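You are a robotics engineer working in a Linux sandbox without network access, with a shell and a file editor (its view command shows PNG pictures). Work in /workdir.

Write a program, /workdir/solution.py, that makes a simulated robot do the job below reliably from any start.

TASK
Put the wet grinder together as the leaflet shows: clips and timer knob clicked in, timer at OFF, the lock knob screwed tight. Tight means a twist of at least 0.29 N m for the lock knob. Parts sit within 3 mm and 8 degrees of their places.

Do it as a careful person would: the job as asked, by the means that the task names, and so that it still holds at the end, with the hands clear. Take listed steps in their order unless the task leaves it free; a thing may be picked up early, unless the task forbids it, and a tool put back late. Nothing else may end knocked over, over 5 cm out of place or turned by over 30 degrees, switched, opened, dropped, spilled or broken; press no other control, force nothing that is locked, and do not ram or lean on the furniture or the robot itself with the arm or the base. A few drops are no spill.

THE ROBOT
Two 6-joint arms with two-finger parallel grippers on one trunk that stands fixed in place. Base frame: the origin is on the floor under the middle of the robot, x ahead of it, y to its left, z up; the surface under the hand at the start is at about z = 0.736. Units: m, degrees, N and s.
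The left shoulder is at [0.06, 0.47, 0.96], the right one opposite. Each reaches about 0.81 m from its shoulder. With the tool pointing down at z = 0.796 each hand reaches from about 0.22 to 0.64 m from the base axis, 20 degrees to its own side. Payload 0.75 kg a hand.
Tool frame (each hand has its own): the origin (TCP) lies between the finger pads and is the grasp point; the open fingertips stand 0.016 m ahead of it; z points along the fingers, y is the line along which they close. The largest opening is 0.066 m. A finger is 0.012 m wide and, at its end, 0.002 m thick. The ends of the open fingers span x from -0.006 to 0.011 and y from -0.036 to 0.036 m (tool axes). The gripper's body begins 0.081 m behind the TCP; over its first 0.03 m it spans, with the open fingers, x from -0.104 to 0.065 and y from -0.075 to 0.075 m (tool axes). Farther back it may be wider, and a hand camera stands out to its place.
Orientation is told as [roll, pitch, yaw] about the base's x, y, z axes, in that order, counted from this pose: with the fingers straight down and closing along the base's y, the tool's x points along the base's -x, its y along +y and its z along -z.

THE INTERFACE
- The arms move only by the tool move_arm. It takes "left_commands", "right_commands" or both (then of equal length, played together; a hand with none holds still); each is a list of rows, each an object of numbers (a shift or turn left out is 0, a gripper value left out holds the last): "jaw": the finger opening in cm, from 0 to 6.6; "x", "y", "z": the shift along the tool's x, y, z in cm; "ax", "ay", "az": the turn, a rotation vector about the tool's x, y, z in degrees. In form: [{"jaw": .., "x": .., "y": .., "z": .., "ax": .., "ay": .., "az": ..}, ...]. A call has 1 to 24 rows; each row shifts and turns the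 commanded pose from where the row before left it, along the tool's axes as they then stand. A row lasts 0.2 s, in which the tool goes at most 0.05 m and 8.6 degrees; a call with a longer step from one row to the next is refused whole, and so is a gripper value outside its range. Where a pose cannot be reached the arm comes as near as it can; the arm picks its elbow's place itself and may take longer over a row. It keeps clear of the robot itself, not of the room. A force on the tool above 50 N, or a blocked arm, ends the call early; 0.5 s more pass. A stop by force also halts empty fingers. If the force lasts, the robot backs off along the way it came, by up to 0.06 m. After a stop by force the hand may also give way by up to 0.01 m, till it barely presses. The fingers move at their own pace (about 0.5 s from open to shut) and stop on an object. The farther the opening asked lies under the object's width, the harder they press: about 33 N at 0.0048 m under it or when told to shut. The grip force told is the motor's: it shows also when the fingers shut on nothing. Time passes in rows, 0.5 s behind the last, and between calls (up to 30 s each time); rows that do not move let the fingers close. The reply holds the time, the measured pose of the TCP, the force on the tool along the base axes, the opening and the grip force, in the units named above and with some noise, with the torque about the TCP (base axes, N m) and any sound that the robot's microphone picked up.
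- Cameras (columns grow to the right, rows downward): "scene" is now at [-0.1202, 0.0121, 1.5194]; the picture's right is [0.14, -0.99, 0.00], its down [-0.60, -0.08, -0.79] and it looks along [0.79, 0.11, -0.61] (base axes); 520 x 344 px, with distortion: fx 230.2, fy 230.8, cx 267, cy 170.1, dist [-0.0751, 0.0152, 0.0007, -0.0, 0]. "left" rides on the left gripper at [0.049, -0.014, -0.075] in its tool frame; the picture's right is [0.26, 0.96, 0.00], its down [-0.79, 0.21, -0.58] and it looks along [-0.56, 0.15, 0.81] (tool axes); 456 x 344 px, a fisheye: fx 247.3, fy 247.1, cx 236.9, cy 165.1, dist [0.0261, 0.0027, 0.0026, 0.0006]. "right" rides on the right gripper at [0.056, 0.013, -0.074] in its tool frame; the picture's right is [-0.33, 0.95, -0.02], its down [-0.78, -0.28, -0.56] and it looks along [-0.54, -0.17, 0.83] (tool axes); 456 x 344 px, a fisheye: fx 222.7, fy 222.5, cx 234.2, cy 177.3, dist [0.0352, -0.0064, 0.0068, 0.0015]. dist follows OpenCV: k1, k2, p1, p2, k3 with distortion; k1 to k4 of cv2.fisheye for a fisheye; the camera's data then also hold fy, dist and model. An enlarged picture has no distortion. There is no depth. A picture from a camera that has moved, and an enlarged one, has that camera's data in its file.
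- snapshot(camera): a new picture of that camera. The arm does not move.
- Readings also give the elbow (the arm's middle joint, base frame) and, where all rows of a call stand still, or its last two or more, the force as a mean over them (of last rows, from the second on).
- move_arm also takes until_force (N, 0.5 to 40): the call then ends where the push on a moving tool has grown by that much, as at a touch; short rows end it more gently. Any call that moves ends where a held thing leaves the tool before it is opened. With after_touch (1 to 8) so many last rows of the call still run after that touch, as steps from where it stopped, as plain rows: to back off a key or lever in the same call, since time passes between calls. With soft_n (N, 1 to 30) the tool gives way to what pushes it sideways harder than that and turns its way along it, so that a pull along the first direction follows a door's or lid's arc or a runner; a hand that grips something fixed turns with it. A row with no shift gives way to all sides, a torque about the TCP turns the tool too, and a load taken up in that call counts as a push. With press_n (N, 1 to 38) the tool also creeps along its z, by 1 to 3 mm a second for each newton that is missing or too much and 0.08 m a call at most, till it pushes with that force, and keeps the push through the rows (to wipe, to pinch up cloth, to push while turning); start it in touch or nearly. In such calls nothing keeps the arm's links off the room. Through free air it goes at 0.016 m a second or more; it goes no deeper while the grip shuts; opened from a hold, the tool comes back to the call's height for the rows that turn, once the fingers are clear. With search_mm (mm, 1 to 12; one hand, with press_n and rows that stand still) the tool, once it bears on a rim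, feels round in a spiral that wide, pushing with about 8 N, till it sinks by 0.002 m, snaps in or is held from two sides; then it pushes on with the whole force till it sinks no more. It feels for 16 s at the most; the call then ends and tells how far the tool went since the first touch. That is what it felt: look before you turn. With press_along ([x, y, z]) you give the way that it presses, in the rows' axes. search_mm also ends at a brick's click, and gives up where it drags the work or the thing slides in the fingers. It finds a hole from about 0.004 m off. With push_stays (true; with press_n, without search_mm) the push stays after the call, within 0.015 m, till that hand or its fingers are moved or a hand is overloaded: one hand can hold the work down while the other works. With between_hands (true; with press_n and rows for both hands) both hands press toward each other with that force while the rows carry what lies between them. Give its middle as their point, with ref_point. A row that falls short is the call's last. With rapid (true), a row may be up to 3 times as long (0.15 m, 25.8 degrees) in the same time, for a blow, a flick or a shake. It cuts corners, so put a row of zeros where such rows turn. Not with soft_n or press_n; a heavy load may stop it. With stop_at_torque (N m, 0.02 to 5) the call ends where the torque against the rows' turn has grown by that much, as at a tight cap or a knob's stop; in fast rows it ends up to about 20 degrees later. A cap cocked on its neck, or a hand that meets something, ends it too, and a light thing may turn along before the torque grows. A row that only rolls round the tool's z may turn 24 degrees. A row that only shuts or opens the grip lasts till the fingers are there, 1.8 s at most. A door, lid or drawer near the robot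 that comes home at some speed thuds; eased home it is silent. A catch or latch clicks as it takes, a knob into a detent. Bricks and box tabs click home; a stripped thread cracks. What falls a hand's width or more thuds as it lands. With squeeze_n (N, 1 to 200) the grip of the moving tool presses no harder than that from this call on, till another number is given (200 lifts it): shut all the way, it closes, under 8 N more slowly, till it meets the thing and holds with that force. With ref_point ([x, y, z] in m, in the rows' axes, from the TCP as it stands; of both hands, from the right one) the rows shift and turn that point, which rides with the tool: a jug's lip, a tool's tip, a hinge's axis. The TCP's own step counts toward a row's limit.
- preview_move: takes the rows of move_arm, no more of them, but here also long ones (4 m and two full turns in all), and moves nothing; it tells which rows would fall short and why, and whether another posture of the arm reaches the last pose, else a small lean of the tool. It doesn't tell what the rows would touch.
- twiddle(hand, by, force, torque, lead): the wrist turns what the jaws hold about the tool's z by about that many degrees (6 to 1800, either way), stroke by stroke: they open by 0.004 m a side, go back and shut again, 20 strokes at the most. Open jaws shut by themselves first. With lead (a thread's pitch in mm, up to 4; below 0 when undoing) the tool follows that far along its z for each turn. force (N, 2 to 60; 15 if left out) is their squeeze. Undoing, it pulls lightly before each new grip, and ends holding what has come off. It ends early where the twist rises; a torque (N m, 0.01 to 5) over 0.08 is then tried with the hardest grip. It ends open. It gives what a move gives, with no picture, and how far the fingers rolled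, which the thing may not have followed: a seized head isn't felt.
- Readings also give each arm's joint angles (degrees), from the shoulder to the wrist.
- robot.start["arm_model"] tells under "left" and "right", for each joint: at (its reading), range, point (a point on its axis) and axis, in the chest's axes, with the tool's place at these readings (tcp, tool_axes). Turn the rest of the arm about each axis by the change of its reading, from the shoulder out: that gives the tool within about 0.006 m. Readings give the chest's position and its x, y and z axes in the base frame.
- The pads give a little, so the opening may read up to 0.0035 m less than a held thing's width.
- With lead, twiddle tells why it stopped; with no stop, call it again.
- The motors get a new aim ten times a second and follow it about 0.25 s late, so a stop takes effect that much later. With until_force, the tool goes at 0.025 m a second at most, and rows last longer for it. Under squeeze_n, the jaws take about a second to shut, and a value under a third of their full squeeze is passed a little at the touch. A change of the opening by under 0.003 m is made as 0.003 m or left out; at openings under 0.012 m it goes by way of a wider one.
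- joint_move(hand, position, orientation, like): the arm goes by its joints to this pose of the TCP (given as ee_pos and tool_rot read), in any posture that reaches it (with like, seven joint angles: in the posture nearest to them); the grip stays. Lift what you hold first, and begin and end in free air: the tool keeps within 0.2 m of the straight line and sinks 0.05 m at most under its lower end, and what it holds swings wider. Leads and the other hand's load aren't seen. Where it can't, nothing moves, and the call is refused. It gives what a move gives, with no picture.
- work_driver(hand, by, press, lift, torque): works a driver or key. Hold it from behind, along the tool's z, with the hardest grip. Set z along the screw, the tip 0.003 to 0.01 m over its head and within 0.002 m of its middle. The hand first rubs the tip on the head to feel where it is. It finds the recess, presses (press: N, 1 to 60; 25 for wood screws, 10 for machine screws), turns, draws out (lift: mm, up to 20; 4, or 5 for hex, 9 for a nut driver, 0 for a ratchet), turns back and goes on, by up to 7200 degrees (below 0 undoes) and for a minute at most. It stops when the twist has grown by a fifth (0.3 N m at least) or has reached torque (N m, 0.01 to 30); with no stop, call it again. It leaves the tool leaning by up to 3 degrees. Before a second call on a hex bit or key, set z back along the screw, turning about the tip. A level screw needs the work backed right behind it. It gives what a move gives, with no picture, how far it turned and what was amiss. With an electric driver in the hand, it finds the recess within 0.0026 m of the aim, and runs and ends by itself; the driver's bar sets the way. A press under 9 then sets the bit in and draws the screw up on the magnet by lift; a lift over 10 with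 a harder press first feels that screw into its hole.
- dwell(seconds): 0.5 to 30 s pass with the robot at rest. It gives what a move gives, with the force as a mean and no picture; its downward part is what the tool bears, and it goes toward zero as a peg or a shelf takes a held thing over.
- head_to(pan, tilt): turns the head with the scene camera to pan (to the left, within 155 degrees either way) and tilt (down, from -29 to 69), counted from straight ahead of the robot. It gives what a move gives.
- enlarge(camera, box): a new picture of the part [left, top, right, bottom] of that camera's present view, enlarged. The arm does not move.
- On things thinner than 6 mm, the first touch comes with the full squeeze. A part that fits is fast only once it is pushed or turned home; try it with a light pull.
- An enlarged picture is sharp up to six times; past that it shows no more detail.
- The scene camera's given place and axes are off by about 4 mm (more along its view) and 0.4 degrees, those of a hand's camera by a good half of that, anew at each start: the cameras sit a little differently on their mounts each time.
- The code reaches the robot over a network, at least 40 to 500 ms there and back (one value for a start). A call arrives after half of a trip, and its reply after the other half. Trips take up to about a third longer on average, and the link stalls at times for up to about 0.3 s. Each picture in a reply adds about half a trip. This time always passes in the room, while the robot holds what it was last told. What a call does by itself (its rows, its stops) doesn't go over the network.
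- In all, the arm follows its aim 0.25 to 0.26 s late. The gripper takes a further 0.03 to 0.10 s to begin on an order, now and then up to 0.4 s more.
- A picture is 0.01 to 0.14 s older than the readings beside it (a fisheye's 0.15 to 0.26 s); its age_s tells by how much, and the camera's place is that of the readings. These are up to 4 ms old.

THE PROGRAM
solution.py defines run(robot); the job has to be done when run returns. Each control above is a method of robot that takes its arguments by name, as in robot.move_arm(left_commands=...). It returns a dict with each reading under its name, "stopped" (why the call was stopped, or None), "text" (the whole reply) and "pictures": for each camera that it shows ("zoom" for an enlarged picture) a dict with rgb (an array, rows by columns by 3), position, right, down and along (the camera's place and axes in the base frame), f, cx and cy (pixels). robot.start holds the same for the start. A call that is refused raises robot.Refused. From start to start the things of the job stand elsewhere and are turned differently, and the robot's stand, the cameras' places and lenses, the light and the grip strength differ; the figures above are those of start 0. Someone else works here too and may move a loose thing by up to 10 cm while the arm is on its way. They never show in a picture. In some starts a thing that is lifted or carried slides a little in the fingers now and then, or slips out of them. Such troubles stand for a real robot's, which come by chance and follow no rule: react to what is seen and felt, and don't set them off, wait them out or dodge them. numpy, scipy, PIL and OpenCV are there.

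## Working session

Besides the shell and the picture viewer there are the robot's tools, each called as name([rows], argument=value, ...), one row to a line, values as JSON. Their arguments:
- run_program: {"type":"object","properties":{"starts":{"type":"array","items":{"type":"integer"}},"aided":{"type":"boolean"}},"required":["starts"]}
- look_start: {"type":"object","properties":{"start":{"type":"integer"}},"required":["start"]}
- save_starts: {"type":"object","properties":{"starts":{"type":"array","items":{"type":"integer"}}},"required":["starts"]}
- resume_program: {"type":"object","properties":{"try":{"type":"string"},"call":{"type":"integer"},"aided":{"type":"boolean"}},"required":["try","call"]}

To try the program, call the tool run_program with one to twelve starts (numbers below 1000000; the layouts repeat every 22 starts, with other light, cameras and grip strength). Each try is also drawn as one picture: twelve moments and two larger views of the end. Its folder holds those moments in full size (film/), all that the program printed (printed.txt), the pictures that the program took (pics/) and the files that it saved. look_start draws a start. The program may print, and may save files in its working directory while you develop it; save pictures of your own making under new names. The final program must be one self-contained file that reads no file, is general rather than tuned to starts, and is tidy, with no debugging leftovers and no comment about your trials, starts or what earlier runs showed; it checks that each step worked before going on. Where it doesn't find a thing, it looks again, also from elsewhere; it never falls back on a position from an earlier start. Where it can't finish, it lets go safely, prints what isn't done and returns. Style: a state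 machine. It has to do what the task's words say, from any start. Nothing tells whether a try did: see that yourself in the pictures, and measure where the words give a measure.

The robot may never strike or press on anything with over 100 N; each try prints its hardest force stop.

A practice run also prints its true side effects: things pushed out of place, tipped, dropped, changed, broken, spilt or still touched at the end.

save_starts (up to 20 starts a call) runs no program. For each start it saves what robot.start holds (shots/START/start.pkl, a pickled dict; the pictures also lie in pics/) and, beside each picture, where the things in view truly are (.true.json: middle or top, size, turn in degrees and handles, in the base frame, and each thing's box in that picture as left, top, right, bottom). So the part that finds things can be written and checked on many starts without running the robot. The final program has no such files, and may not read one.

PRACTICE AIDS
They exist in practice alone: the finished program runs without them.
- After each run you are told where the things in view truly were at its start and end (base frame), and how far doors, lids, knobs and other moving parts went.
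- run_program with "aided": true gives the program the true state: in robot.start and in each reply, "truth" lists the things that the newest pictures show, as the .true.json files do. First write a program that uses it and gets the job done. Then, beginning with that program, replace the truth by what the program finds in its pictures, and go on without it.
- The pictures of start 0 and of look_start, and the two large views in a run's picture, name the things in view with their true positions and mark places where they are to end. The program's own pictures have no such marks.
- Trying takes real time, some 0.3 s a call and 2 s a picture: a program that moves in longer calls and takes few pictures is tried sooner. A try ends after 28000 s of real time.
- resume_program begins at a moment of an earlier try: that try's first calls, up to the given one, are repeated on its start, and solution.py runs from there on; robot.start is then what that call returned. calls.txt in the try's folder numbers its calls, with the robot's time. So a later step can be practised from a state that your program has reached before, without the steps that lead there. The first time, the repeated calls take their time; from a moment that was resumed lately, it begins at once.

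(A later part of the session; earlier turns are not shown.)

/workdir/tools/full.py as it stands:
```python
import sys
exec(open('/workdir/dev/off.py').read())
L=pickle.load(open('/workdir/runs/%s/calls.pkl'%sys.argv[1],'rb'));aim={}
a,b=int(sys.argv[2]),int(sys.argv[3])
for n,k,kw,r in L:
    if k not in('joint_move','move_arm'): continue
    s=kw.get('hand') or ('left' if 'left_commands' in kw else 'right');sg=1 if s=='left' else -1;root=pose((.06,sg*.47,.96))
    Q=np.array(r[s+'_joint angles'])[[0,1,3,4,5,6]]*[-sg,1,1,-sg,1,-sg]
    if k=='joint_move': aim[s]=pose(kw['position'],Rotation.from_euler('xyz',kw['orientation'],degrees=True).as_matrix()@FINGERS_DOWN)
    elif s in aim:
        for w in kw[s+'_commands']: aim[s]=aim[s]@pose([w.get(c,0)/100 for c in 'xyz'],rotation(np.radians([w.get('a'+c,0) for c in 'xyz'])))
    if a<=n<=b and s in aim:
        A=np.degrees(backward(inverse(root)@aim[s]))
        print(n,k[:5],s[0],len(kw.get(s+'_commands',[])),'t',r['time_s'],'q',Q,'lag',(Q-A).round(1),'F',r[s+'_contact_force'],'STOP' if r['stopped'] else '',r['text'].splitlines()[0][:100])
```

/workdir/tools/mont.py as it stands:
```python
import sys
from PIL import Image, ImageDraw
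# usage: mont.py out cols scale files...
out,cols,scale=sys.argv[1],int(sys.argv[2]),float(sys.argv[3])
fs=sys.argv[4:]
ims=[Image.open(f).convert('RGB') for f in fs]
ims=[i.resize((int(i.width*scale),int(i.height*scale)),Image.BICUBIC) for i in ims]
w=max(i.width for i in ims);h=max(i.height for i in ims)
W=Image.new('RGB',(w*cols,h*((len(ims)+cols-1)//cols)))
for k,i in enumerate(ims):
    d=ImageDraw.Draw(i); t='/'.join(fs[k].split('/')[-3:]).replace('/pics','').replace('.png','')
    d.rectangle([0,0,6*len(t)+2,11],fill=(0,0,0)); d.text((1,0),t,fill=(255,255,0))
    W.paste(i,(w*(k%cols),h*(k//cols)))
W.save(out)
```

```bash
cd /workdir && sed -n 325,430p src/70_job.py
```

```text
            arm.relax()
            after, lost = arm.tip(arm.hand.world), arm.width < plan.width - 5 * MM
            moved, lag = (after - before) * FLAT, (arm.tip(arm.pose_at(way[-1])) - after) * FLAT
            reach, extra = 25 * MM + np.linalg.norm(moved), np.clip(extra + 0.35 * lag / MM, -6, 6)
            base.T = shifted(base.T, moved / (1 + lost))
            self.belief.loosen(base, spread([4, 4, 0] + lost * np.abs(moved) / (3 * MM), (0, 0, 4)))
            self.look(base)
            note("pulled", arm.side, step / MM, moved / MM, extra, yaw_of(base.world) / DEG)
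            shift = self.planner.base_shift(0.008)
            if shift is None or lost or k and np.linalg.norm(moved) < 3 * MM:
                return

    # states: one part after the other

    def choose(self):
        """Decides what the next part of the leaflet needs."""
        self.rounds, self.stage = self.rounds + 1, self.choose
        if not self.todo or self.rounds > 3 * PATIENCE or self.setbacks > PATIENCE:
            return self.finish
        part = self.part
        if not part.found:
            return self.find
        if part.seated() and self.presses < (5 if part.name == "clip" else 3):
            return {"clip": self.click, "timer knob": self.click, "lock knob": self.screw}.get(part.name, self.tick_off)
        if part.name == "sleeve" and abs(self.skew()) > 4 * DEG:
            self.spin = -self.skew()
            return self.turn_cradle
        taken = [other.seat.T for other in self.scene.named(part.name) if other.done]
        plans = []
        for T in part.sized(part.kind.seats):
            if not any(np.allclose(T, other, atol=0.01) for other in taken):
                part.seat = Frame(T, self.scene.named(part.kind.on)[0])
                plans.append(self.planner.plan(part))
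        self.plan = plan = min(plans, key=lambda plan: plan.cost)
        if plan.cost > 40 * (1 + self.setbacks):
            return self.examine
        part.seat, self.spin = plan.seat, plan.spin
        note("plan", part.name, plan.arm.side, plan.cost, 180 - tilt_of(plan.hand) / DEG, plan.stopover is not None, plan.spin / DEG)
        return self.turn_cradle if plan.spin else self.pick

    def look_round(self):
        """Looks from the head, with the hands out of the way, for all that is missing."""
        scene = self.scene
        self.use(None)
        scene.check_base()
        scene.search(scene.head, scene.overview(), scene.parts)
        return self.choose

    def find(self):
        """Looks for the missing part, first from the head and then from the hands."""
        scene, part = self.scene, self.part
        self.look_round()
        for k, target in enumerate(scene.hiding_places(part)):
            if part.found:
                break
            self.use(self.nearer(target))
            turn = 40 * ((k + self.setbacks) % 3 - 1)
            steep = part.handled and scene.in_drum(target)
            if steep and self.peer(target, 0.25, turn / 2, 30, 150 * (-1) ** k) or self.peer(target, 0.32, turn, 10):
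                view = scene.eyes[self.arm].whole()
                self.look(view=view)
                scene.search(scene.eyes[self.arm], view, [part])
        if not part.found:
            raise Trouble(f"the {part.name} is not to be seen")
        return self.choose

    def examine(self):
        """Takes closer looks at a part that seems to lie where no hand can take it well."""
        part = self.part
        self.use(self.nearer(part.at))
        seen = [self.scene.inspect(self.arm, part) for turn in (-40, 40) if self.peer(part.at, 0.22, turn, 15)]
        if self.setbacks % 2 or not all(seen):
            part.lose()
        raise Trouble(f"no good hold brings the {part.name} to its place")

    def turn_cradle(self):
        """Turns the cradle by its hub."""
        cradle = self.scene.cradle
        plan = self.planner.stroke(cradle, self.spin, self.arm)
        note("stroke", plan.arm.side, self.spin / DEG, plan.spin / DEG, 180 - tilt_of(plan.hand) / DEG)
        self.close_on(plan)
        arm = self.arm
        before = arm.hand.world
        arm.push(self.swing(plan.over(0), plan.spin + np.sign(plan.spin) * DEG), 0)
        cradle.T = cradle.T @ pose(R=rot_z(yaw_of(arm.hand.world @ inverse(before))))
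        arm.set_jaw(plan.width + PICK_GAP)
        self.rise()
        self.jolt()
        self.look(cradle)
        note("turned", self.skew() / DEG)
        return self.choose

    def pick(self):
        plan, part = self.plan, self.part
        self.planner.failed.append(plan)
        self.close_on(plan)
        self.planner.failed.remove(plan)
        arm = self.arm
        planned = part.seen_from(arm.hand) @ plan.grip
        slid = pose((apply(planned, FINGERTIP) - FINGERTIP) * [1, 0, 1], rot_y(difference(planned, np.eye(4))[4]))
        self.belief.put(arm.grip, arm.hand, pose(FINGERTIP), spread((1, 0.4, 1), 1.5))
        self.belief.put(part, arm.grip, slid @ pose(-FINGERTIP) @ inverse(plan.grip), spread(0, 0))
        arm.held, arm.spent, arm.snapped = part, part.name == "stone", False
        too_far = part.name == "cover" and not part.handled and arm.q[1] > FAR_OUT + 5 * DEG
        part.handled, part.fast, part.lost_at_seat, part.last_seen = True, False, False, []
        plan.hand, self.presses, self.retries, self.stage = arm.hand.world, 0, 0, self.carry
```

```bash
cd /workdir && cat src/20_models.py; cat dev/off.py; cat tools/seg.py
```

```text
# ---------------------------------------------------------------- the gripper

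FINGERTIP = np.array([2.3, 0, 17.1]) * MM
WIDEST = 66 * MM

FINGERS = {s: Shape(loft((17.1, -2.6, 7.2, s * 0.2, s * 1.4), (-35, -21.2, 17.3, s * 5.5, s * 24.7)),
                    loft((-35, -21.2, 17.3, s * 5.5, s * 24.7), (-62, -31, 20, s * 6.5, s * 24.7),
                         (-78, -31, 20, s * 6.5, s * 24.7), drawn=False),
                    Round(6.2, 24.7, 22, at=(12.9, 0, -62.7), axes=rot_x(-s * np.pi / 2), drawn=False))
           for s in (-1, 1)}


def palm_shape(camera):
    """The gripper behind its fingers, with the hand camera that stands out to the given place."""
    x, y, z = camera / MM
    bracket = loft((-92, -106, -100, -24, 24), (-108, -114, -56, -24, 24), (-140, -114, -30, -24, 24), drawn=False)
    return Shape(bracket, *[box(*sides, drawn=False) for sides in (
        (-40, 24, -76, 76, -108, -81), (-60, 30, -30, 30, -160, -108), (-40, 40, -45, 45, -240, -160),
        (24, x + 12, y - 12, y + 12, z - 24, z + 8))])


DECK = Shape(box(-300, 185, -620, 620, 400, 845, drawn=False))


# ---------------------------------------------------------------- the grinder

BASE_TOP, SHAFT_TIP, BOARD = 81.8, 215.7, 10.0
SHAFT = np.outer(np.arange(SHAFT_TIP - 3, BASE_TOP, -8), UP) * MM
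STUB = (-120.2, -63.4, BASE_TOP)
DRUM_FLOOR = 13.0
TOPS = {"base": BASE_TOP, "drum": DRUM_FLOOR, "cover": 9.0}  # the levels on parts at which other things can lie
ACROSS = rot_y(np.pi / 2)
ALLOWANCES = {"stone": pose((MM, 0, 0)),  # its axle has to pass the cradle's hub
              "clip": pose((-0.5 * MM, 0, 0)) @ about(0.012 * UP, rot_y(-3 * DEG))}  # it is to lean on its stone and not away


def base_shape():
    return Shape(cushion(-155.3, 112.3, 117.5, 41, [(57.5, 0), (78, 0), (79.9, 0.5), (81.3, 1.9), (BASE_TOP, 3.8)]),
                 cushion(-157.7, 114.7, 120, 43.5, [(0, 0), (55, 0)], drawn=False),
                 Round(BASE_TOP, 200, 5.6), Round(200, 202.6, 5.6, 3.5), Round(202.6, SHAFT_TIP - 1.2, 3.5),
                 Round(SHAFT_TIP - 1.2, SHAFT_TIP, 3.5, 2.5),
                 Round(0, 0.5, 7.3, at=STUB), Round(0.5, 8.3, 2.7, at=STUB), Round(8.3, 9.3, 2.7, 1.7, at=STUB))


def drum_shape():
    return Shape(Round(0, DRUM_FLOOR, 93.7, bore=6.8), Round(DRUM_FLOOR, 86, 93.7, bore=90.9), 
                 Round(86, 88, 95.7, bore=90.9), Round(DRUM_FLOOR, 47.5, 11.9, bore=6.8))


def cradle_shape():
    solids = [box(-14.5, 14.5, -14.5, 14.5, 38, 43.5), Round(43.5, 63, 12.6, bore=6.2)]
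    for s in (-1, 1):
        y = s * 45.2
        solids += [box(-76, 76, s * 30.2, s * 35.2, 0, 6.9), box(-11.6, 11.6, s * 35.2, s * 55.8, 0, 6.9),
                   loft((6.9, -5.8, 5.8, y - 3.9, y + 3.9), (30.6, -5.8, 5.8, y - 3.9, y + 3.9),
                        (32.3, -5.1, 5.1, y - 3.1, y + 3.1))]
        for x0, x1, top in ((s * 70.3, s * 76, 37.8), (s * 14.5, s * 20.2, 43.5)):
            prong = [(5.4, 6.9), (5.4, top - 4), (6.6, top), (13.5, top), (18.9, 6.9)]
            solids += [box(x0, x1, -30.2, 30.2, 0, 6.9), box(x0, x1, -5.4, 5.4, 6.9, 12.8)]
            solids += [Block([(x, t * y, z) for x in (x0, x1) for y, z in prong]) for t in (-1, 1)]
    return Shape(*solids)


def stone_shape():
    return Shape(Round(-19.8, 19.8, 27.9, axes=ACROSS), Round(-22.1, -19.8, 25.6, 27.9, axes=ACROSS),
                 Round(19.8, 22.1, 27.9, 25.6, axes=ACROSS), Round(-30, 30, 4.8, axes=ACROSS))


def clip_shape():
    return Shape(box(-4.6, 4.6, -12.4, 12.4, 11.6, 22.8),
                 loft((0, -2.4, 2.4, -4.1, 4.1), (1.5, -2.4, 2.4, -5, 5), (11.6, -2.4, 2.4, -5, 5)))


def wiper_shape():
    return Shape(box(-8.1, -4.1, -10, 10, 0, 42.1), box(4.1, 8.1, -10, 10, 0, 42.1),
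                 box(-4.1, 4.1, -10, -6.1, 0, 42.1), box(-4.1, 4.1, 6.1, 10, 0, 42.1),
                 box(8.1, 42, -1.7, 1.7, 0, 33.9), box(8.1, 24, -7.5, 7.5, 0, 2.5))


def lock_shape():
    return Shape(Round(0, 14.7, 10.7), Round(14.7, 26.2, 19.6), Round(26.2, 28, 19.6, 13.8))


def cover_shape():
    return Shape(Round(0, 6.5, 89, bore=86, drawn=False), Round(6.5, 9, 96.2, bore=23.4), Round(9, 25, 26.5, bore=23.4))


def timer_shape():
    return Shape(Round(0, 10.4, 16.8), box(-15.4, 15.4, -5.3, 5.3, 10.4, 24.2), box(2.7, 13.5, -1.3, 1.3, 24.2, 24.4))


def ring_shape(radius, height):
    return Shape(Round(0, height, radius, bore=6.5))


class Hold:
    """The pose of a hand on a part: the fingers close on a point and lean about the line along which they close."""

    def __init__(self, point, width, lean, across=0, depth=5.5, cost=0.0):
        R = rot_z(across * DEG) @ rot_y(np.pi - lean * DEG)
        beyond = max(3.0, depth - 4 * abs(np.sin(lean * DEG))) * MM
        self.point, self.width = np.array(point) * MM, width * MM
        self.T = pose(self.point + R @ (beyond * UP - FINGERTIP), R)
        self.cost = cost + (lean / 40) ** 2


def holds(point, width, lean, step=5, **how):
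    return [Hold(point, width, a, **how) for a in np.arange(-lean, lean + 1, step)]


def clip_holds():
    """Holds on the ends of a clip's head; the slanting ones stay clear of what the clip may lie on."""
    slanting = [(a, np.cos(a * DEG), np.sin(a * DEG)) for a in (*range(8, 33, 4), *range(50, 131, 10))]
    return holds((0, 0, 19.5), 24.9, 16, 4, depth=4.5) + [
        Hold((s * (min(3.6 - 4.9 * abs(cos), 2.6) - 3 * sin), 0, 17.2 + 3.8 * cos), 24.9, s * a, depth=3,
             cost=20 * (a > 32))
        for a, cos, sin in slanting for s in (-1, 1)]


def wiper_holds():
    """Holds on the sides of a wiper's socket and, less firm, on its front and back above the blade."""
    return [h for across in (0, 180) for h in holds((0, 0, 34), 20, 50, across=across, depth=9)] + [
        Hold((0, -s * a / 12, 39), 16.2, a, 90 * s, depth=3, cost=2) for a in range(-50, 51, 10) for s in (-1, 1)]


CLIP_PRESSES = [Hold((np.clip(a, -3, 3), 0, 27.6), 0, a, depth=3, cost=(a / 4) ** 2) for a in range(-8, 9, 2)]
KNOB_PRESSES = [Hold((0, 0, 31), 0, a, across, depth=3) for a in range(-40, 41, 10) for across in range(0, 360, 30)]


def turns(count, about_axis=rot_z):
    return [pose(R=about_axis(2 * np.pi * k / count)) for k in range(count)]


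def place(x, y, z, yaw=0):
    return pose(np.array([x, y, z]) * MM, rot_z(yaw * DEG))


class Kind:
    """What is known of a kind of part before it is seen.

    alike: turns that leave it unchanged; rests: its other ways of lying; on, seats: where it belongs;
    entry: the height (mm) over its seat at which it first meets what takes it;
    slack: the height (mm) from which it slides home by itself;
    proud: how high (mm) it may stand before it is pressed or screwed home; mass: in kg;
    tint: the share of it that surely shows in its colour, which is small where it mirrors its surroundings;
    berth: the room (mm) that the gripper's body needs around it while it handles the part.
    """

    def __init__(self, name, shape, colour, alike, grips=(), on=None, seats=(), entry=0.0, rests=(), slack=0.0, proud=0.0,
                 mass=0.02, tint=0.4, berth=5.0):
        self.name, self.shape, self.colour, self.alike = name, shape, colour, np.array(alike)
        self.holds, self.on, self.seats, self.entry, self.mass = list(grips), on, seats, entry * MM, mass
        self.rests, self.slack, self.proud, self.tint = [np.eye(3)] + list(rests), slack * MM, proud, tint
        self.berth = berth * MM

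    def period(self, rest):
        """The turn about the vertical, in degrees, after which it lies as before."""
        return next(a for a in (10, 180, 360) if np.isclose(rest @ self.alike[:, :3, :3], rot_z(a * DEG) @ rest).all((1, 2)).any())


def ring(name, colour, radius, height, level, grip, rests=(), **more):
    return Kind(name, ring_shape(radius, height), colour, turns(36) + [about(height / 2 * MM * UP, rot_x(np.pi)) @ T for T in turns(36)],
                holds((0, 0, grip), 2 * radius, 60 if not rests else 90), "base", [place(0, 0, level)],
                SHAFT_TIP - level, rests, **more)


def catalogue():
    """The kinds of parts in the order of the leaflet."""
    sideways = [rot_x(np.pi / 2), rot_x(-np.pi / 2)]
    return [
        Kind("base", base_shape(), "white", turns(1), 
             [h for a in range(0, 360, 15) for h in holds((0, 0, BASE_TOP + 18), 11.2, 70, across=a, depth=14)], mass=2.5),
        ring("coupling", "dark", 25.6, 11.5, BASE_TOP, 8.0),
        Kind("drum", drum_shape(), "grey", turns(36), holds((0, 0, 41), 23.8, 40, 2.5, depth=10), "base",
             [place(0, 0, 93.3)], SHAFT_TIP - 93.3, mass=1.4),
        ring("collar", "blue", 11.5, 9.5, 141, 7.5),
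        Kind("cradle", cradle_shape(), "white", turns(2),
             [h for a in range(0, 180, 10) for h in holds((0, 0, 55), 25.2, 50, across=a, depth=7)], "base",
             [place(0, 0, 114.1, 90)], SHAFT_TIP - 150.5, mass=0.1),
        Kind("stone", stone_shape(), "grey", [a @ b for a in turns(2) for b in turns(90, rot_x)],
             holds((0, 0, 0), 55.8, 27, 3, depth=7), "cradle", [place(44.2, 0, 20), place(-44.2, 0, 20, 180)], 29,
             slack=10, mass=0.42),
        Kind("clip", clip_shape(), "yellow", turns(2), clip_holds(), "cradle",
             [place(73, 0, 26.4), place(-73, 0, 26.4, 180)], 12, [ACROSS, rot_x(np.pi)], proud=4.5),
        Kind("wiper", wiper_shape(), "green", turns(1), wiper_holds(), "cradle",
             [place(0, 45.2, 6.9, 90), place(0, -45.2, 6.9, -90)], 26, sideways + [rot_y(-np.pi / 2)], 10),
        ring("sleeve", "grey", 10.5, 19.2, 177.3, 12, [ACROSS], tint=0.18),
        ring("washer", "yellow", 16.2, 8.6, 196.5, 7.2),
        Kind("lock knob", lock_shape(), "dark", turns(36), holds((0, 0, 20), 39.2, 45, depth=7), "base",
             [place(0, 0, 205.1)], SHAFT_TIP - 205.1, proud=9),
        Kind("cover", cover_shape(), "white", turns(36), holds((0, 0, 18.5), 54.3, 50, depth=7), "base",
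             [place(0, 0, 175)], 48, mass=0.1, tint=0.3),
        Kind("timer knob", timer_shape(), "red", turns(1),
             [h for a in (0, 180) for h in holds((0, 0, 19), 10.6, 60, across=a)]
             + [h for a in (90, 270) for h in holds((0, 0, 19), 31, 60, across=a, cost=0.5)], "base",
             [place(STUB[0], STUB[1], BASE_TOP + 2.4)], 7, proud=4.5, berth=12),
    ]
import glob
for f in sorted(glob.glob('/workdir/src/*.py'))+['/workdir/dev/hook.py','/workdir/dev/dbg.py']: exec(compile(open(f).read(),f,'exec'))
def note(*w): print(*w)
def ck(run,n): return unpickle(sorted(glob.glob('/workdir/runs/%s/ck_%s*'%(run,n)))[-1])
import json
from PIL import Image
def fview(f,camera):
    d=json.load(open(f[:-3]+'json'));d['rgb']=np.array(Image.open(f).convert('RGB'));return View(d,camera)
def jview(d,n,camera):
    w=pickle.load(open(d+'/w%03d.pkl'%n,'rb'));L=w['lens']
    im=cv2.resize(cv2.imread(d+'/v%03d.jpg'%n)[...,::-1],None,fx=1/1.5,fy=1/1.5,interpolation=cv2.INTER_AREA)
    return View(dict(rgb=im,f=L['focus'][0],fy=L['focus'][1],cx=L['centre'][0]+.5,cy=L['centre'][1]+.5,model=L['lens'],dist=L['dist']),camera)
import sys
run,a,b=sys.argv[1],int(sys.argv[2]),int(sys.argv[3])
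for l in open('/workdir/runs/%s/log.txt'%run):
    w=l.split()
    if w and w[0].isdigit() and a<=int(w[0])<=b:
        if w[2]=='==':
            if w[3] in('choose','recover'): continue
            w=w[:-4]
        print(' '.join(w[:1]+w[2:])[:130])
```

```bash
cd /workdir && python tools/seg.py 077_start114 214 290; echo; python tools/seg.py 077_start116 234 350
```

```text
214 look 10 base:0.77/167 crad:0.65/474 clip:0.65/98
214 clicked True True [1.0, 0.1, 0.3, 0.0, 0.6, -0.2]
214 == tick_off clip
214 plan clip right 10.1 10.2 True 0.0
214 == pick clip
216 look 2 base:0.91/42 clip:0.67/118
217 at grip [1.3, -0.0, 0.7]
218 width 24.3 25.2
219 == carry clip
219 == set_aside clip
222 look 4 base:0.90/170 clip:0.65/109
223 look 2 base:0.76/118 clip:0.74/217
228 look 5 base:0.92/136 clip:0.70/118
228 plan clip right 3.2 57.9 False 0.0
228 == pick clip
231 look 3 base:0.82/129 clip:0.74/87
233 at grip [-0.097, -0.267, -0.578]
234 width 24.3 25.2
235 == carry clip
237 == align clip
238 look 9 base:0.67/94 crad:0.46/379 clip:0.70/64
239 look 5 base:0.91/69 crad:0.23/249 ston:0.37/321 clip:0.83/133
239 align [3.1, 0.9, -29.5, -0.9, 1.8, 1.0] [-0.0, -0.3, -0.8, -0.6, 1.4, 0.4]
241 look 9 base:0.54/69 crad:0.42/439 clip:0.79/68
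242 look 4 crad:0.50/58 clip:0.69/143
242 align [3.5, 1.1, 1.5, 0.6, -0.4, 0.4] [0.9, -0.3, -2.8, -0.8, 1.4, 0.3]
244 == insert clip
245 insert 0 [0.8, 2.3, 0.4] [7.2, 13.2, 11.8]
246 snug 1 0.052 [-0.3, 0.7, 1.4] [18.7, 27.5, 0.9]
247 snug 3 1.1 [-1.3, 0.4, 0.9] [3.0, 4.9, -4.3]
247 == release clip
248 look 8 base:0.31/36 crad:0.45/362 clip:0.72/72
249 look 4 crad:0.53/54 clip:0.64/110
253 look 9 base:0.73/121 crad:0.56/373 clip:0.30/55
253 look 9 base:0.73/122 crad:0.54/397 clip:0.47/56
255 look 9 base:0.62/114 crad:0.60/418 clip:0.50/29
255 look 9 base:0.62/114 crad:0.59/419 clip:0.54/32
255 seated clip False [3.9, -10.9, 0.1, -4.9, 3.3, 1.1]
255 == find clip
259 look 6 base:0.80/178 crad:0.57/283 ston:0.18/78
261 look 1 clip:0.20/130
261 in seat clip 0.205 0.0 0.266
264 look 8 base:0.72/139 crad:0.44/161 ston:0.40/82 wipe:0.26/24
265 look 1 clip:0.58/104
265 in seat clip 0.583 0.0 0.202
268 look 8 base:0.94/63 crad:0.63/500
269 look 1 clip:0.57/103
269 in seat clip 0.57 0.015 0.115
272 look 8 base:0.78/176 crad:0.65/480 ston:0.24/91
273 look 1 clip:0.41/121
273 in seat clip 0.414 0.001 0.289
274 found clip 0.648 0.0 [0.504, 0.037, 0.839]
274 == examine clip
276 look 4 base:0.70/178 crad:0.51/83
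276 look 4 base:0.70/178 crad:0.51/83
276 TROUBLE no good hold brings the clip to its place
280 look 6 base:0.79/179 crad:0.56/284 ston:0.17/80
280 == examine clip
282 look 4 base:0.71/179 crad:0.53/85 ston:0.39/83
282 look 4 base:0.71/179 crad:0.53/85 ston:0.39/83
282 TROUBLE no good hold brings the clip to its place
286 look 6 base:0.80/179 crad:0.56/282 ston:0.19/79
286 == find clip
287 look 6 base:0.80/179 crad:0.57/286 ston:0.19/80
289 look 1 clip:0.20/131
289 in seat clip 0.195 0.0 0.079

234 look 9 base:0.73/168 crad:0.62/525 clip:0.64/96 wipe:0.40/34 wipe:0.35/33
234 clicked True True [1.0, 0.5, 1.9, 0.2, 1.2, -0.5]
234 == tick_off clip
234 plan clip right 11.0 40.1 True 0.0
234 == pick clip
238 look 5 clip:0.72/94
239 at grip [0.4, 1.1, 1.1]
240 width 23.5 24.5
241 == carry clip
241 == set_aside clip
244 look 4 base:0.86/64 clip:0.71/75 cove:0.38/72
245 look 4 base:0.85/63 clip:0.69/147
250 look 4 base:0.89/81 clip:0.74/77
250 plan clip left 4.2 62.0 False 0.0
250 == pick clip
254 look 5 base:0.89/100 clip:0.76/68 slee:0.16/18
257 at grip [-0.231, -0.838, 0.36]
258 width 23.5 24.5
259 == carry clip
261 == align clip
262 look 7 base:0.73/170 crad:0.55/369 clip:0.75/48
262 look 7 base:0.73/170 crad:0.55/369 clip:0.79/47
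262 == put_back clip
262 == set_aside clip
265 look 5 base:0.67/177 clip:0.66/44
266 look 3 base:0.50/183 clip:0.69/95
271 look 5 base:0.66/155 clip:0.76/82
271 plan clip left 3.9 62.1 False 0.0
271 == pick clip
273 look 5 base:0.65/152 clip:0.73/84
274 at grip [0.461, -0.495, 0.026]
275 width 23.5 24.5
276 == carry clip
278 == align clip
279 look 8 base:0.74/173 crad:0.53/377 clip:0.78/49
279 look 8 base:0.75/174 crad:0.52/379 clip:0.76/50
279 == put_back clip
279 == set_aside clip
282 look 3 base:0.83/142 clip:0.64/63
283 look 3 base:0.97/153 clip:0.69/133
288 look 5 base:0.94/106 clip:0.74/70 slee:-0.08/16
288 == find clip
291 look 6 base:0.76/178 crad:0.56/299 ston:0.35/103
295 look 7 base:0.85/160 crad:0.43/34 ston:0.38/57
298 look 9 base:0.74/93 crad:0.68/533
302 look 10 base:0.78/239 crad:0.60/356 time:-0.03/14
304 look 1
306 look 2 base:0.71/46
310 look 7 base:0.63/109 crad:0.52/159 ston:0.21/69 ston:0.21/34 clip:0.27/10
315 look 9 base:0.72/140 crad:0.41/101 cove:0.23/29
318 found clip 0.511 0.0 [0.302, 0.043, 0.829]
318 plan clip right 10.1 29.9 True 0.0
318 == pick clip
320 look 4 base:0.83/167 clip:0.73/90
322 at grip [-0.1, -0.6, 1.5]
323 width 23.5 24.5
324 == carry clip
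324 == set_aside clip
326 look 4 base:0.90/85 clip:0.62/79
327 look 4 base:0.90/159 clip:0.65/155
332 look 4 base:0.94/88 clip:0.66/100
332 plan clip left 6.1 62.1 False 0.0
332 == pick clip
336 look 5 base:0.89/101 clip:0.75/68 slee:0.18/19
338 at grip [-0.1, -0.9, 0.1]
339 width 23.5 24.5
340 == carry clip
342 == align clip
343 look 7 base:0.78/132 crad:0.51/388 clip:0.81/37
343 look 7 base:0.78/132 crad:0.51/390 clip:0.86/37
343 == put_back clip
343 == set_aside clip
344 TROUBLE the left arm was stopped: stopped in row 14 (left hand): the held thing left the tool; the commanded pose is now the m
344 TROUBLE the clip has slipped out of the fingers
349 look 6 base:0.76/178 crad:0.53/298 ston:0.39/99
349 == find clip
350 look 6 base:0.77/178 crad:0.52/300
```

```bash
cd /workdir && python tools/seg.py 077_start119 0 20;  python tools/seg.py 077_start119 70 100; python tools/seg.py 077_start119 195 260; ls runs/077_start119 | head -30; ls runs/077_start119/film
```

```text
0 == survey coupling
6 found base 0.859 0.0 [0.487, -0.036, 0.744]
7 found drum 0.855 0.0 [0.376, 0.293, 0.753]
8 found cover 0.836 0.0 [0.639, 0.253, 0.753]
9 found cradle 0.69 0.0 [0.593, -0.291, 0.753]
9 found stone 0.668 0.0 [0.474, -0.337, 0.781]
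9 found stone 0.641 0.017 [0.468, -0.261, 0.781]
10 found coupling 0.885 0.0 [0.318, -0.243, 0.752]
10 found wiper 0.809 0.0 [0.425, -0.396, 0.752]
10 found wiper 0.768 0.0 [0.628, -0.395, 0.752]
11 found lock knob 0.767 0.0 [0.329, -0.442, 0.752]
11 found timer knob 0.739 0.0 [0.364, -0.401, 0.752]
11 found washer 0.886 0.0 [0.3, -0.399, 0.752]
11 found clip 0.605 0.0 [0.368, -0.28, 0.752]
11 found clip 0.636 0.0 [0.403, -0.309, 0.752]
11 found collar 0.858 0.0 [0.305, -0.314, 0.752]
11 == calibrate coupling
13 look 3 base:0.77/53
15 look 3 base:0.68/81
17 look 5 base:0.75/77 crad:0.24/27 wipe:0.32/20
19 look 7 base:0.80/269 crad:0.33/259
70 at grip [-0.676, 0.165, 0.2]
71 width 23.6 24.4
72 == carry drum
79 == align drum
80 look 2 base:0.86/156
81 look 1 drum:0.72/202
82 look 2 drum:0.84/395 base:0.91/179
82 align [3.0, 0.0, 1.2, 2.0, 2.0, 0.3] [-1.5, 0.2, 0.8, -0.3, -0.6, 0.3]
83 TROUBLE the left arm was stopped: stopped in row 14 (left hand): the arm was blocked; the commanded pose is now the measured on
84 look 2 base:0.88/162
84 == align drum
85 look 2 base:0.88/162
86 look 1 drum:0.72/203
87 look 2 drum:0.83/410 base:0.93/187
87 align [12.5, -18.3, -21.1, -2.7, -1.9, 0.1] [-1.9, 0.3, 1.3, -0.2, -0.8, 0.3]
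90 look 1 drum:0.73/204
91 look 2 drum:0.85/401 base:0.91/181
91 align [1.1, 0.8, 2.1, 0.1, -0.3, -0.2] [-2.0, 0.3, 1.5, -0.2, -0.8, 0.4]
92 == insert drum
93 insert 0 [0.7, 0.4, -10.2] [-12.2, 17.7, -16.1]
94 insert 0 [0.6, -0.1, -7.6] [4.3, -4.2, -3.6]
95 insert 0 [1.9, -0.8, -0.5] [5.1, -6.2, 1.5]
95 == release drum
98 look 2 base:0.50/143 drum:0.64/276
98 seated drum True [0.723, -0.664, -0.016, 0.527, -0.009, 0.238]
98 == tick_off drum
98 == look_round collar
196 == insert clip
197 insert 0 [0.4, 0.2, -2.6] [6.0, 7.7, 8.6]
198 snug 1 2.4 [1.9, 2.0, 1.8] [5.8, 10.2, -3.4]
198 == release clip
199 look 9 base:0.84/215 crad:0.67/367 ston:0.13/176 clip:0.78/79
200 look 4 drum:0.22/353 crad:0.81/444 ston:0.16/203 clip:0.75/152
204 look 10 base:0.80/264 crad:0.72/497 ston:0.35/203 clip:0.29/80
204 look 10 base:0.80/264 crad:0.72/494 ston:0.38/210 clip:0.32/86
206 look 12 base:0.74/221 crad:0.72/443 clip:0.35/52
206 look 12 base:0.74/221 crad:0.73/425 clip:0.30/57
206 seated clip False [-0.7, 0.0, 2.3, 0.2, -0.0, 0.1]
206 == find clip
209 look 5 base:0.78/178 crad:0.60/289 ston:0.36/85
211 look 1 clip:0.44/101
211 in seat clip 0.443 0.0 0.184
212 found clip 0.58 0.185 [0.407, -0.308, 0.75]
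212 plan clip right 0.448 4.1 False 0.0
212 == pick clip
214 look 5 clip:0.77/50
216 at grip [-0.8, -0.9, -0.3]
217 width 24.4 25.5
218 == carry clip
219 == align clip
220 look 10 base:0.80/205 crad:0.65/485 ston:0.38/194 clip:0.66/79 clip:-0.08/30
221 look 6 drum:0.38/464 coll:0.10/15 crad:0.74/1255 ston:0.30/181 ston:0.23/580 clip:0.69/157
221 align [0.9, -3.5, -30.5, -0.8, 4.0, 0.4] [-0.5, -0.1, 0.4, 0.9, -3.7, 0.2]
224 look 10 base:0.81/255 crad:0.67/396 ston:0.18/203 clip:0.69/79 clip:-0.08/33
225 look 4 drum:0.31/415 crad:0.73/701 ston:0.17/405 clip:0.72/158
225 align [-1.5, 1.7, 1.7, -0.2, 0.2, 0.4] [-0.7, -0.2, 0.7, 0.7, -3.4, 0.4]
228 == insert clip
229 insert 0 [-0.5, 0.2, -3.4] [-14.9, -17.9, 1.7]
230 snug 1 1.2 [1.0, 0.6, -0.9] [-10.1, -13.5, 1.4]
230 == release clip
231 look 9 base:0.85/203 crad:0.59/325 ston:0.16/158 clip:0.72/80 clip:-0.08/34
232 look 4 crad:0.74/281 ston:0.13/144 clip:0.77/157
236 look 10 base:0.81/277 crad:0.66/488 ston:0.32/188 clip:0.73/82 clip:-0.07/33
236 seated clip True [-0.9, 0.0, 0.2, -0.3, 0.0, -1.5]
236 == click clip
239 SOUND ['heard: snap']
240 press 14 [-0.7, -0.9, -1.9] [8.8, 13.3, 15.7] [-0.9, -0.3, -0.0] -0.9
243 look 10 base:0.80/249 crad:0.67/468 ston:0.36/208 clip:0.61/85 clip:-0.09/33
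243 clicked True True [-1.1, 0.5, 0.4, -0.4, 0.5, -1.9]
243 == tick_off clip
243 plan clip right 1.0 28.0 False 0.0
243 == pick clip
245 look 4 clip:-0.02/73
245 look 4 clip:0.04/61
245 TROUBLE the clip is not where it was
249 look 6 base:0.79/178 crad:0.59/288 ston:0.40/87 ston:0.22/63
249 == find clip
250 look 6 base:0.78/178 crad:0.60/288 ston:0.40/87 ston:0.20/63
254 look 7 base:0.87/61
259 look 9 base:0.77/156 crad:0.63/315 ston:0.29/88 ston:0.25/84
calls.pkl
calls.txt
ck_000_survey_coupling.pkl
ck_011_calibrate_coupling.pkl
ck_029_pull_base_coupling.pkl
ck_045_choose_coupling.pkl
ck_045_pick_coupling.pkl
ck_045_pull_base_coupling.pkl
ck_050_carry_coupling.pkl
ck_052_align_coupling.pkl
ck_055_insert_coupling.pkl
ck_058_release_coupling.pkl
ck_062_choose_coupling.pkl
ck_062_choose_drum.pkl
ck_062_pick_drum.pkl
ck_062_tick_off_coupling.pkl
ck_072_carry_drum.pkl
ck_079_align_drum.pkl
ck_083_recover_drum.pkl
ck_084_align_drum.pkl
ck_092_insert_drum.pkl
ck_095_release_drum.pkl
ck_098_choose_drum.pkl
ck_098_look_round_collar.pkl
ck_098_tick_off_drum.pkl
ck_103_choose_collar.pkl
ck_103_pick_collar.pkl
ck_110_carry_collar.pkl
ck_111_align_collar.pkl
ck_113_insert_collar.pkl
00_0s.png
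01_38s.png
02_78s.png
03_106s.png
04_161s.png
05_232s.png
06_354s.png
07_501s.png
08_698s.png
09_816s.png
10_955s.png
11_1069s.png
```

```bash
cd /workdir && ls runs/077_start119/v19* runs/077_start119/v20* runs/077_start114/v24* runs/077_start114/v25*; python tools/seg.py 077_start119 180 198; python tools/mont.py /tmp/m.jpg 3 0.8 runs/077_start119/v19[3-9].jpg runs/077_start119/v20[0-6].jpg
```

```text
runs/077_start114/v241.jpg
runs/077_start114/v242.jpg
runs/077_start114/v248.jpg
runs/077_start114/v249.jpg
runs/077_start114/v253.jpg
runs/077_start114/v255.jpg
runs/077_start114/v259.jpg
runs/077_start119/v190.jpg
runs/077_start119/v191.jpg
runs/077_start119/v193.jpg
runs/077_start119/v194.jpg
runs/077_start119/v199.jpg
runs/077_start119/v200.jpg
runs/077_start119/v204.jpg
runs/077_start119/v206.jpg
runs/077_start119/v209.jpg
182 look 8 base:0.62/102 crad:0.72/908 ston:0.68/333
182 seated stone True [2.0, 0.0, -0.1, -0.0, 0.1, 0.3]
182 == tick_off stone
182 plan clip right 0.337 3.6 False 0.0
182 == pick clip
184 look 6 clip:0.75/84
186 at grip [-1.2, -0.0, -0.7]
187 width 24.4 25.5
188 == carry clip
189 == align clip
190 look 10 base:0.80/208 crad:0.67/452 ston:0.38/134 clip:0.64/80
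191 look 6 drum:0.38/496 crad:0.82/1171 ston:0.28/161 clip:0.69/158
191 align [2.1, -0.9, -31.3, -0.9, 3.7, 0.7] [-1.3, -0.1, 0.1, 0.9, -3.4, 0.4]
193 look 10 base:0.79/258 crad:0.68/419 clip:0.64/79
194 look 4 drum:0.32/421 crad:0.68/623 clip:0.69/158
194 align [0.4, -1.1, 0.8, 0.2, -0.0, 0.3] [-1.5, -0.2, 0.5, 0.9, -3.1, 0.7]
196 == insert clip
197 insert 0 [0.4, 0.2, -2.6] [6.0, 7.7, 8.6]
198 snug 1 2.4 [1.9, 2.0, 1.8] [5.8, 10.2, -3.4]
198 == release clip
```

View /tmp/m.jpg

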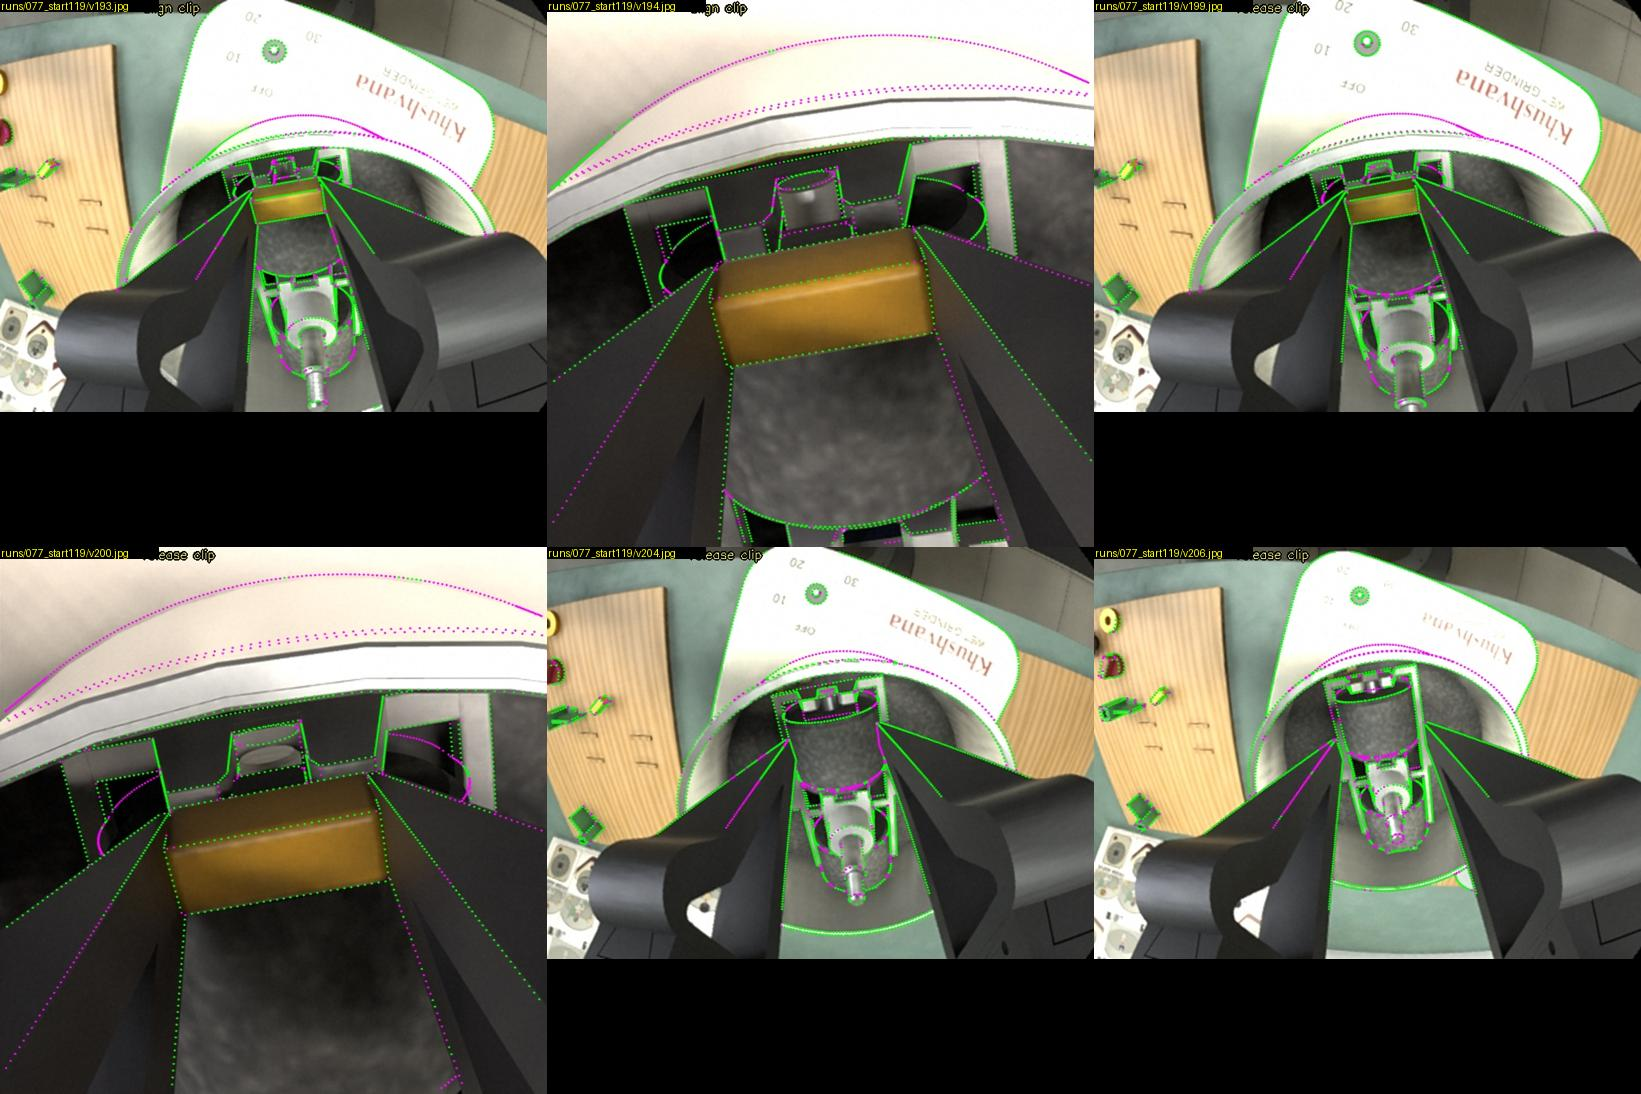

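```bash
cd /workdir && python tools/full.py 077_start119 195 204; python tools/mont.py /tmp/m.jpg 3 0.75 runs/077_start119/v200.jpg runs/077_start119/v232.jpg runs/077_start119/v236.jpg runs/077_start114/v249.jpg runs/077_start114/v253.jpg runs/077_start114/v255.jpg; cat dev/dbg.py
```

```text
195 move_ r 2 t 396.4 q [53.3 42.5 49.2  7.3 96.7 34.2] lag [ 0.2  2.4  0.5  0.1 -0.   0.4] F [12.2, 17.9, -1.1]  time_s: 396.4
196 move_ r 2 t 397.6 q [53.3 42.7 48.5  7.2 97.  33.8] lag [ 0.2  0.1  0.9 -0.1 -0.2  0.1] F [-15.9, -20.5, -5.3]  time_s: 397.6
197 move_ r 6 t 399.5 q [53.3 43.9 50.7  7.3 94.3 33.7] lag [ 0.2  0.2 -0.7  0.1  0.7  0.3] F [6.0, 7.7, 8.6]  time_s: 399.5
198 move_ r 3 t 400.9 q [53.2 43.9 49.8  7.4 94.7 33.6] lag [0.4 2.5 0.1 0.2 0.4 0.1] F [5.8, 10.2, -3.4]  time_s: 400.9
201 move_ r 2 t 404.1 q [53.2 43.9 49.3  7.4 95.  33.6] lag [ 0.1  1.4 -0.1  0.1  0.4  0.1] F [-9.3, -11.9, -3.4]  time_s: 404.1
202 move_ r 1 t 405.5 q [53.2 43.9 48.8  7.4 95.3 33.6] lag [ 0.1  1.4 -0.   0.   0.4  0.1] F [-0.1, -0.6, -0.7]  time_s: 405.5
203 move_ r 4 t 406.9 q [ 53.2  43.   43.8   7.4 100.2  34.4] lag [ 0.1  2.7  0.7 -0.1 -0.2 -0. ] F [-0.3, 0.0, -8.0]  time_s: 406.9
class Proxy:
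    def __init__(s,robot): s.r=robot;s.n=0;s.t=0;s.truth=None;s.log=[]
    def __getstate__(s): return dict(n=s.n,t=s.t,truth=None,log=[])
    def __setstate__(s,d): s.__dict__.update(d)
    def __getattr__(s,k):
        a=getattr(s.__dict__['r'],k)
        if k in('start','Refused'): return a
        def f(**kw):
            s.n+=1;r=a(**kw);s.t=r.get('time_s',s.t)
            if r.get('pictures'): s.truth=r.get('truth')
            s.log.append((s.n,k,kw,{x:y for x,y in r.items() if x!='pictures'}))
            x=[l for l in r['text'].splitlines() if any(w in l.lower() for w in('sound','heard','click','thud','crack'))]
            if x: note('SOUND',x)
            return r
        return f
PX=None;LOGF=None;NP=[0];JOB=None
def note(*w):
    print('%d %.0fs'%(PX.n,PX.t),*[np.round(x,1 if np.abs(x).max()>.9 else 3).tolist() if isinstance(x,(np.ndarray,float)) else x for x in w],file=LOGF,flush=True)
_ob=Belief.observe
def _observe(self,view,bodies,others,*a,**k):
    m=_ob(self,view,bodies,others,*a,**k);p=JOB.todo[0] if JOB.todo else None
    cv2.imwrite('v%03d.jpg'%PX.n,overlay(view,list(m)+(JOB.arm.fingers if JOB.arm else []),others,label=' '*22+'%s %s'%(JOB.now,p and p.name)))
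    pickle.dump(dict(lens={k:v for k,v in vars(view).items() if k in('focus','centre','lens','dist')},cam=view.camera.world,scale=self.scale,truth=PX.truth,state=JOB.now,side=JOB.arm and JOB.arm.side,hand=JOB.arm and JOB.arm.hand.world,width=JOB.arm and JOB.arm.width,
        bodies=[(JOB.scene.parts.index(b),b.name,b.world,getattr(b.parent,'name','grip'),m[b].score if b in m else None) for b in bodies]),open('w%03d.pkl'%PX.n,'wb'))
    s=' '.join('%s:%.2f/%d'%(b.name[:4],x.score,x.count) for b,x in m.items() if b in(p,JOB.scene.base,JOB.scene.cradle) or x.score<.4)
    e=''
    for b in m:
        T=[b.middle-t['centre'] for t in PX.truth or [] if TRUE.get(t['name'])==b.name]
        if T and b in(p,JOB.scene.base): e+=' %s%s'%(b.name[:4],(min(T,key=np.linalg.norm)*1000).round(1).tolist())
    note('  look',len(m),s,e);return m
Belief.observe=_observe
class Done(Exception): pass
def tr(name,near):
    return min([t for t in PX.truth if TRUE.get(t['name'])==name],key=lambda t:np.linalg.norm(near-t['centre']))
def save(self,name):
    class Pk(pickle.Pickler):
        def persistent_id(s,o):
            if isinstance(o,type) and globals().get(o.__name__) is o and o.__module__==Job.__module__: return o.__name__
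            return SHAPES.get(id(o))
    with open('ck_%03d_%s_%s.pkl'%(PX.n,self.now,name.split()[0]),'wb') as f: Pk(f).dump(self)
def _step(self,state):
    self.now=state.__name__;name=self.todo[0].name if self.todo else '-'
    note('==',self.now,name,'cpu %.0f mem %d'%(time.process_time(),__import__('resource').getrusage(0).ru_maxrss>>10))
    save(self,name)
    if STOP(self.now,name): raise Done
    try: return state()
    except Trouble as t: note('TROUBLE',t);raise
Job.step=_step
View.__getstate__=lambda s:{k:v for k,v in vars(s).items() if k not in('rgb','tone','fields','raw')}
KINDS=catalogue();catalogue=lambda:KINDS
SHAPES={**{id(k):('kind',i) for i,k in enumerate(KINDS)},**{id(k.shape):('shape',i) for i,k in enumerate(KINDS)},**{id(v):('finger',i) for i,v in FINGERS.items()}}
STOP=lambda state,part:False
RESUME=None;AFTER=None
def unpickle(path):
    class Up(pickle.Unpickler):
        def persistent_load(s,i): return globals()[i] if isinstance(i,str) else FINGERS[i[1]] if i[0]=='finger' else KINDS[i[1]] if i[0]=='kind' else KINDS[i[1]].shape
    J=Up(open(path,'rb')).load();J.planner.fouling={}
    if hasattr(J,'upright') and not hasattr(J,'drag'):
        J.stage=J.choose;J.drag=12.;J.rounds=J.presses=0;J.bearing=J.upright;J.scene.sides={a:J.scene.table.at+(.57,a.sign*.29,0) for a in J.arms}
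        for p in J.scene.parts: p.done=p not in J.todo;p.fast=False
        for a in J.arms: a.snapped=False;J.scene.eyes[a].palette=Palette()
    return J
def run(robot):
    global PX,LOGF,JOB
    LOGF=open('log.txt','w')
    try:
        if RESUME and robot.start.get('time_s',1)>0:
            JOB=unpickle(RESUME);PX=JOB.robot;PX.r=robot
            AFTER(JOB) if AFTER else JOB.run(getattr(JOB,JOB.now))
        else:
            pickle.dump(robot.start,open('start.pkl','wb'));PX=Proxy(robot);JOB=Job(PX);JOB.run()
    except Done: pass
    except Exception: print(traceback.format_exc()[-900:])
    save(JOB,'END');pickle.dump(PX.log,open('calls.pkl','wb'));print('left:',[p.name for p in JOB.todo][:1])
Arm.spent=False;Part.handled=False;Planner.failed=[]
Part.lost_at_seat=False;Job.retries=0
Scene.helper=None
Job.catches=0
```

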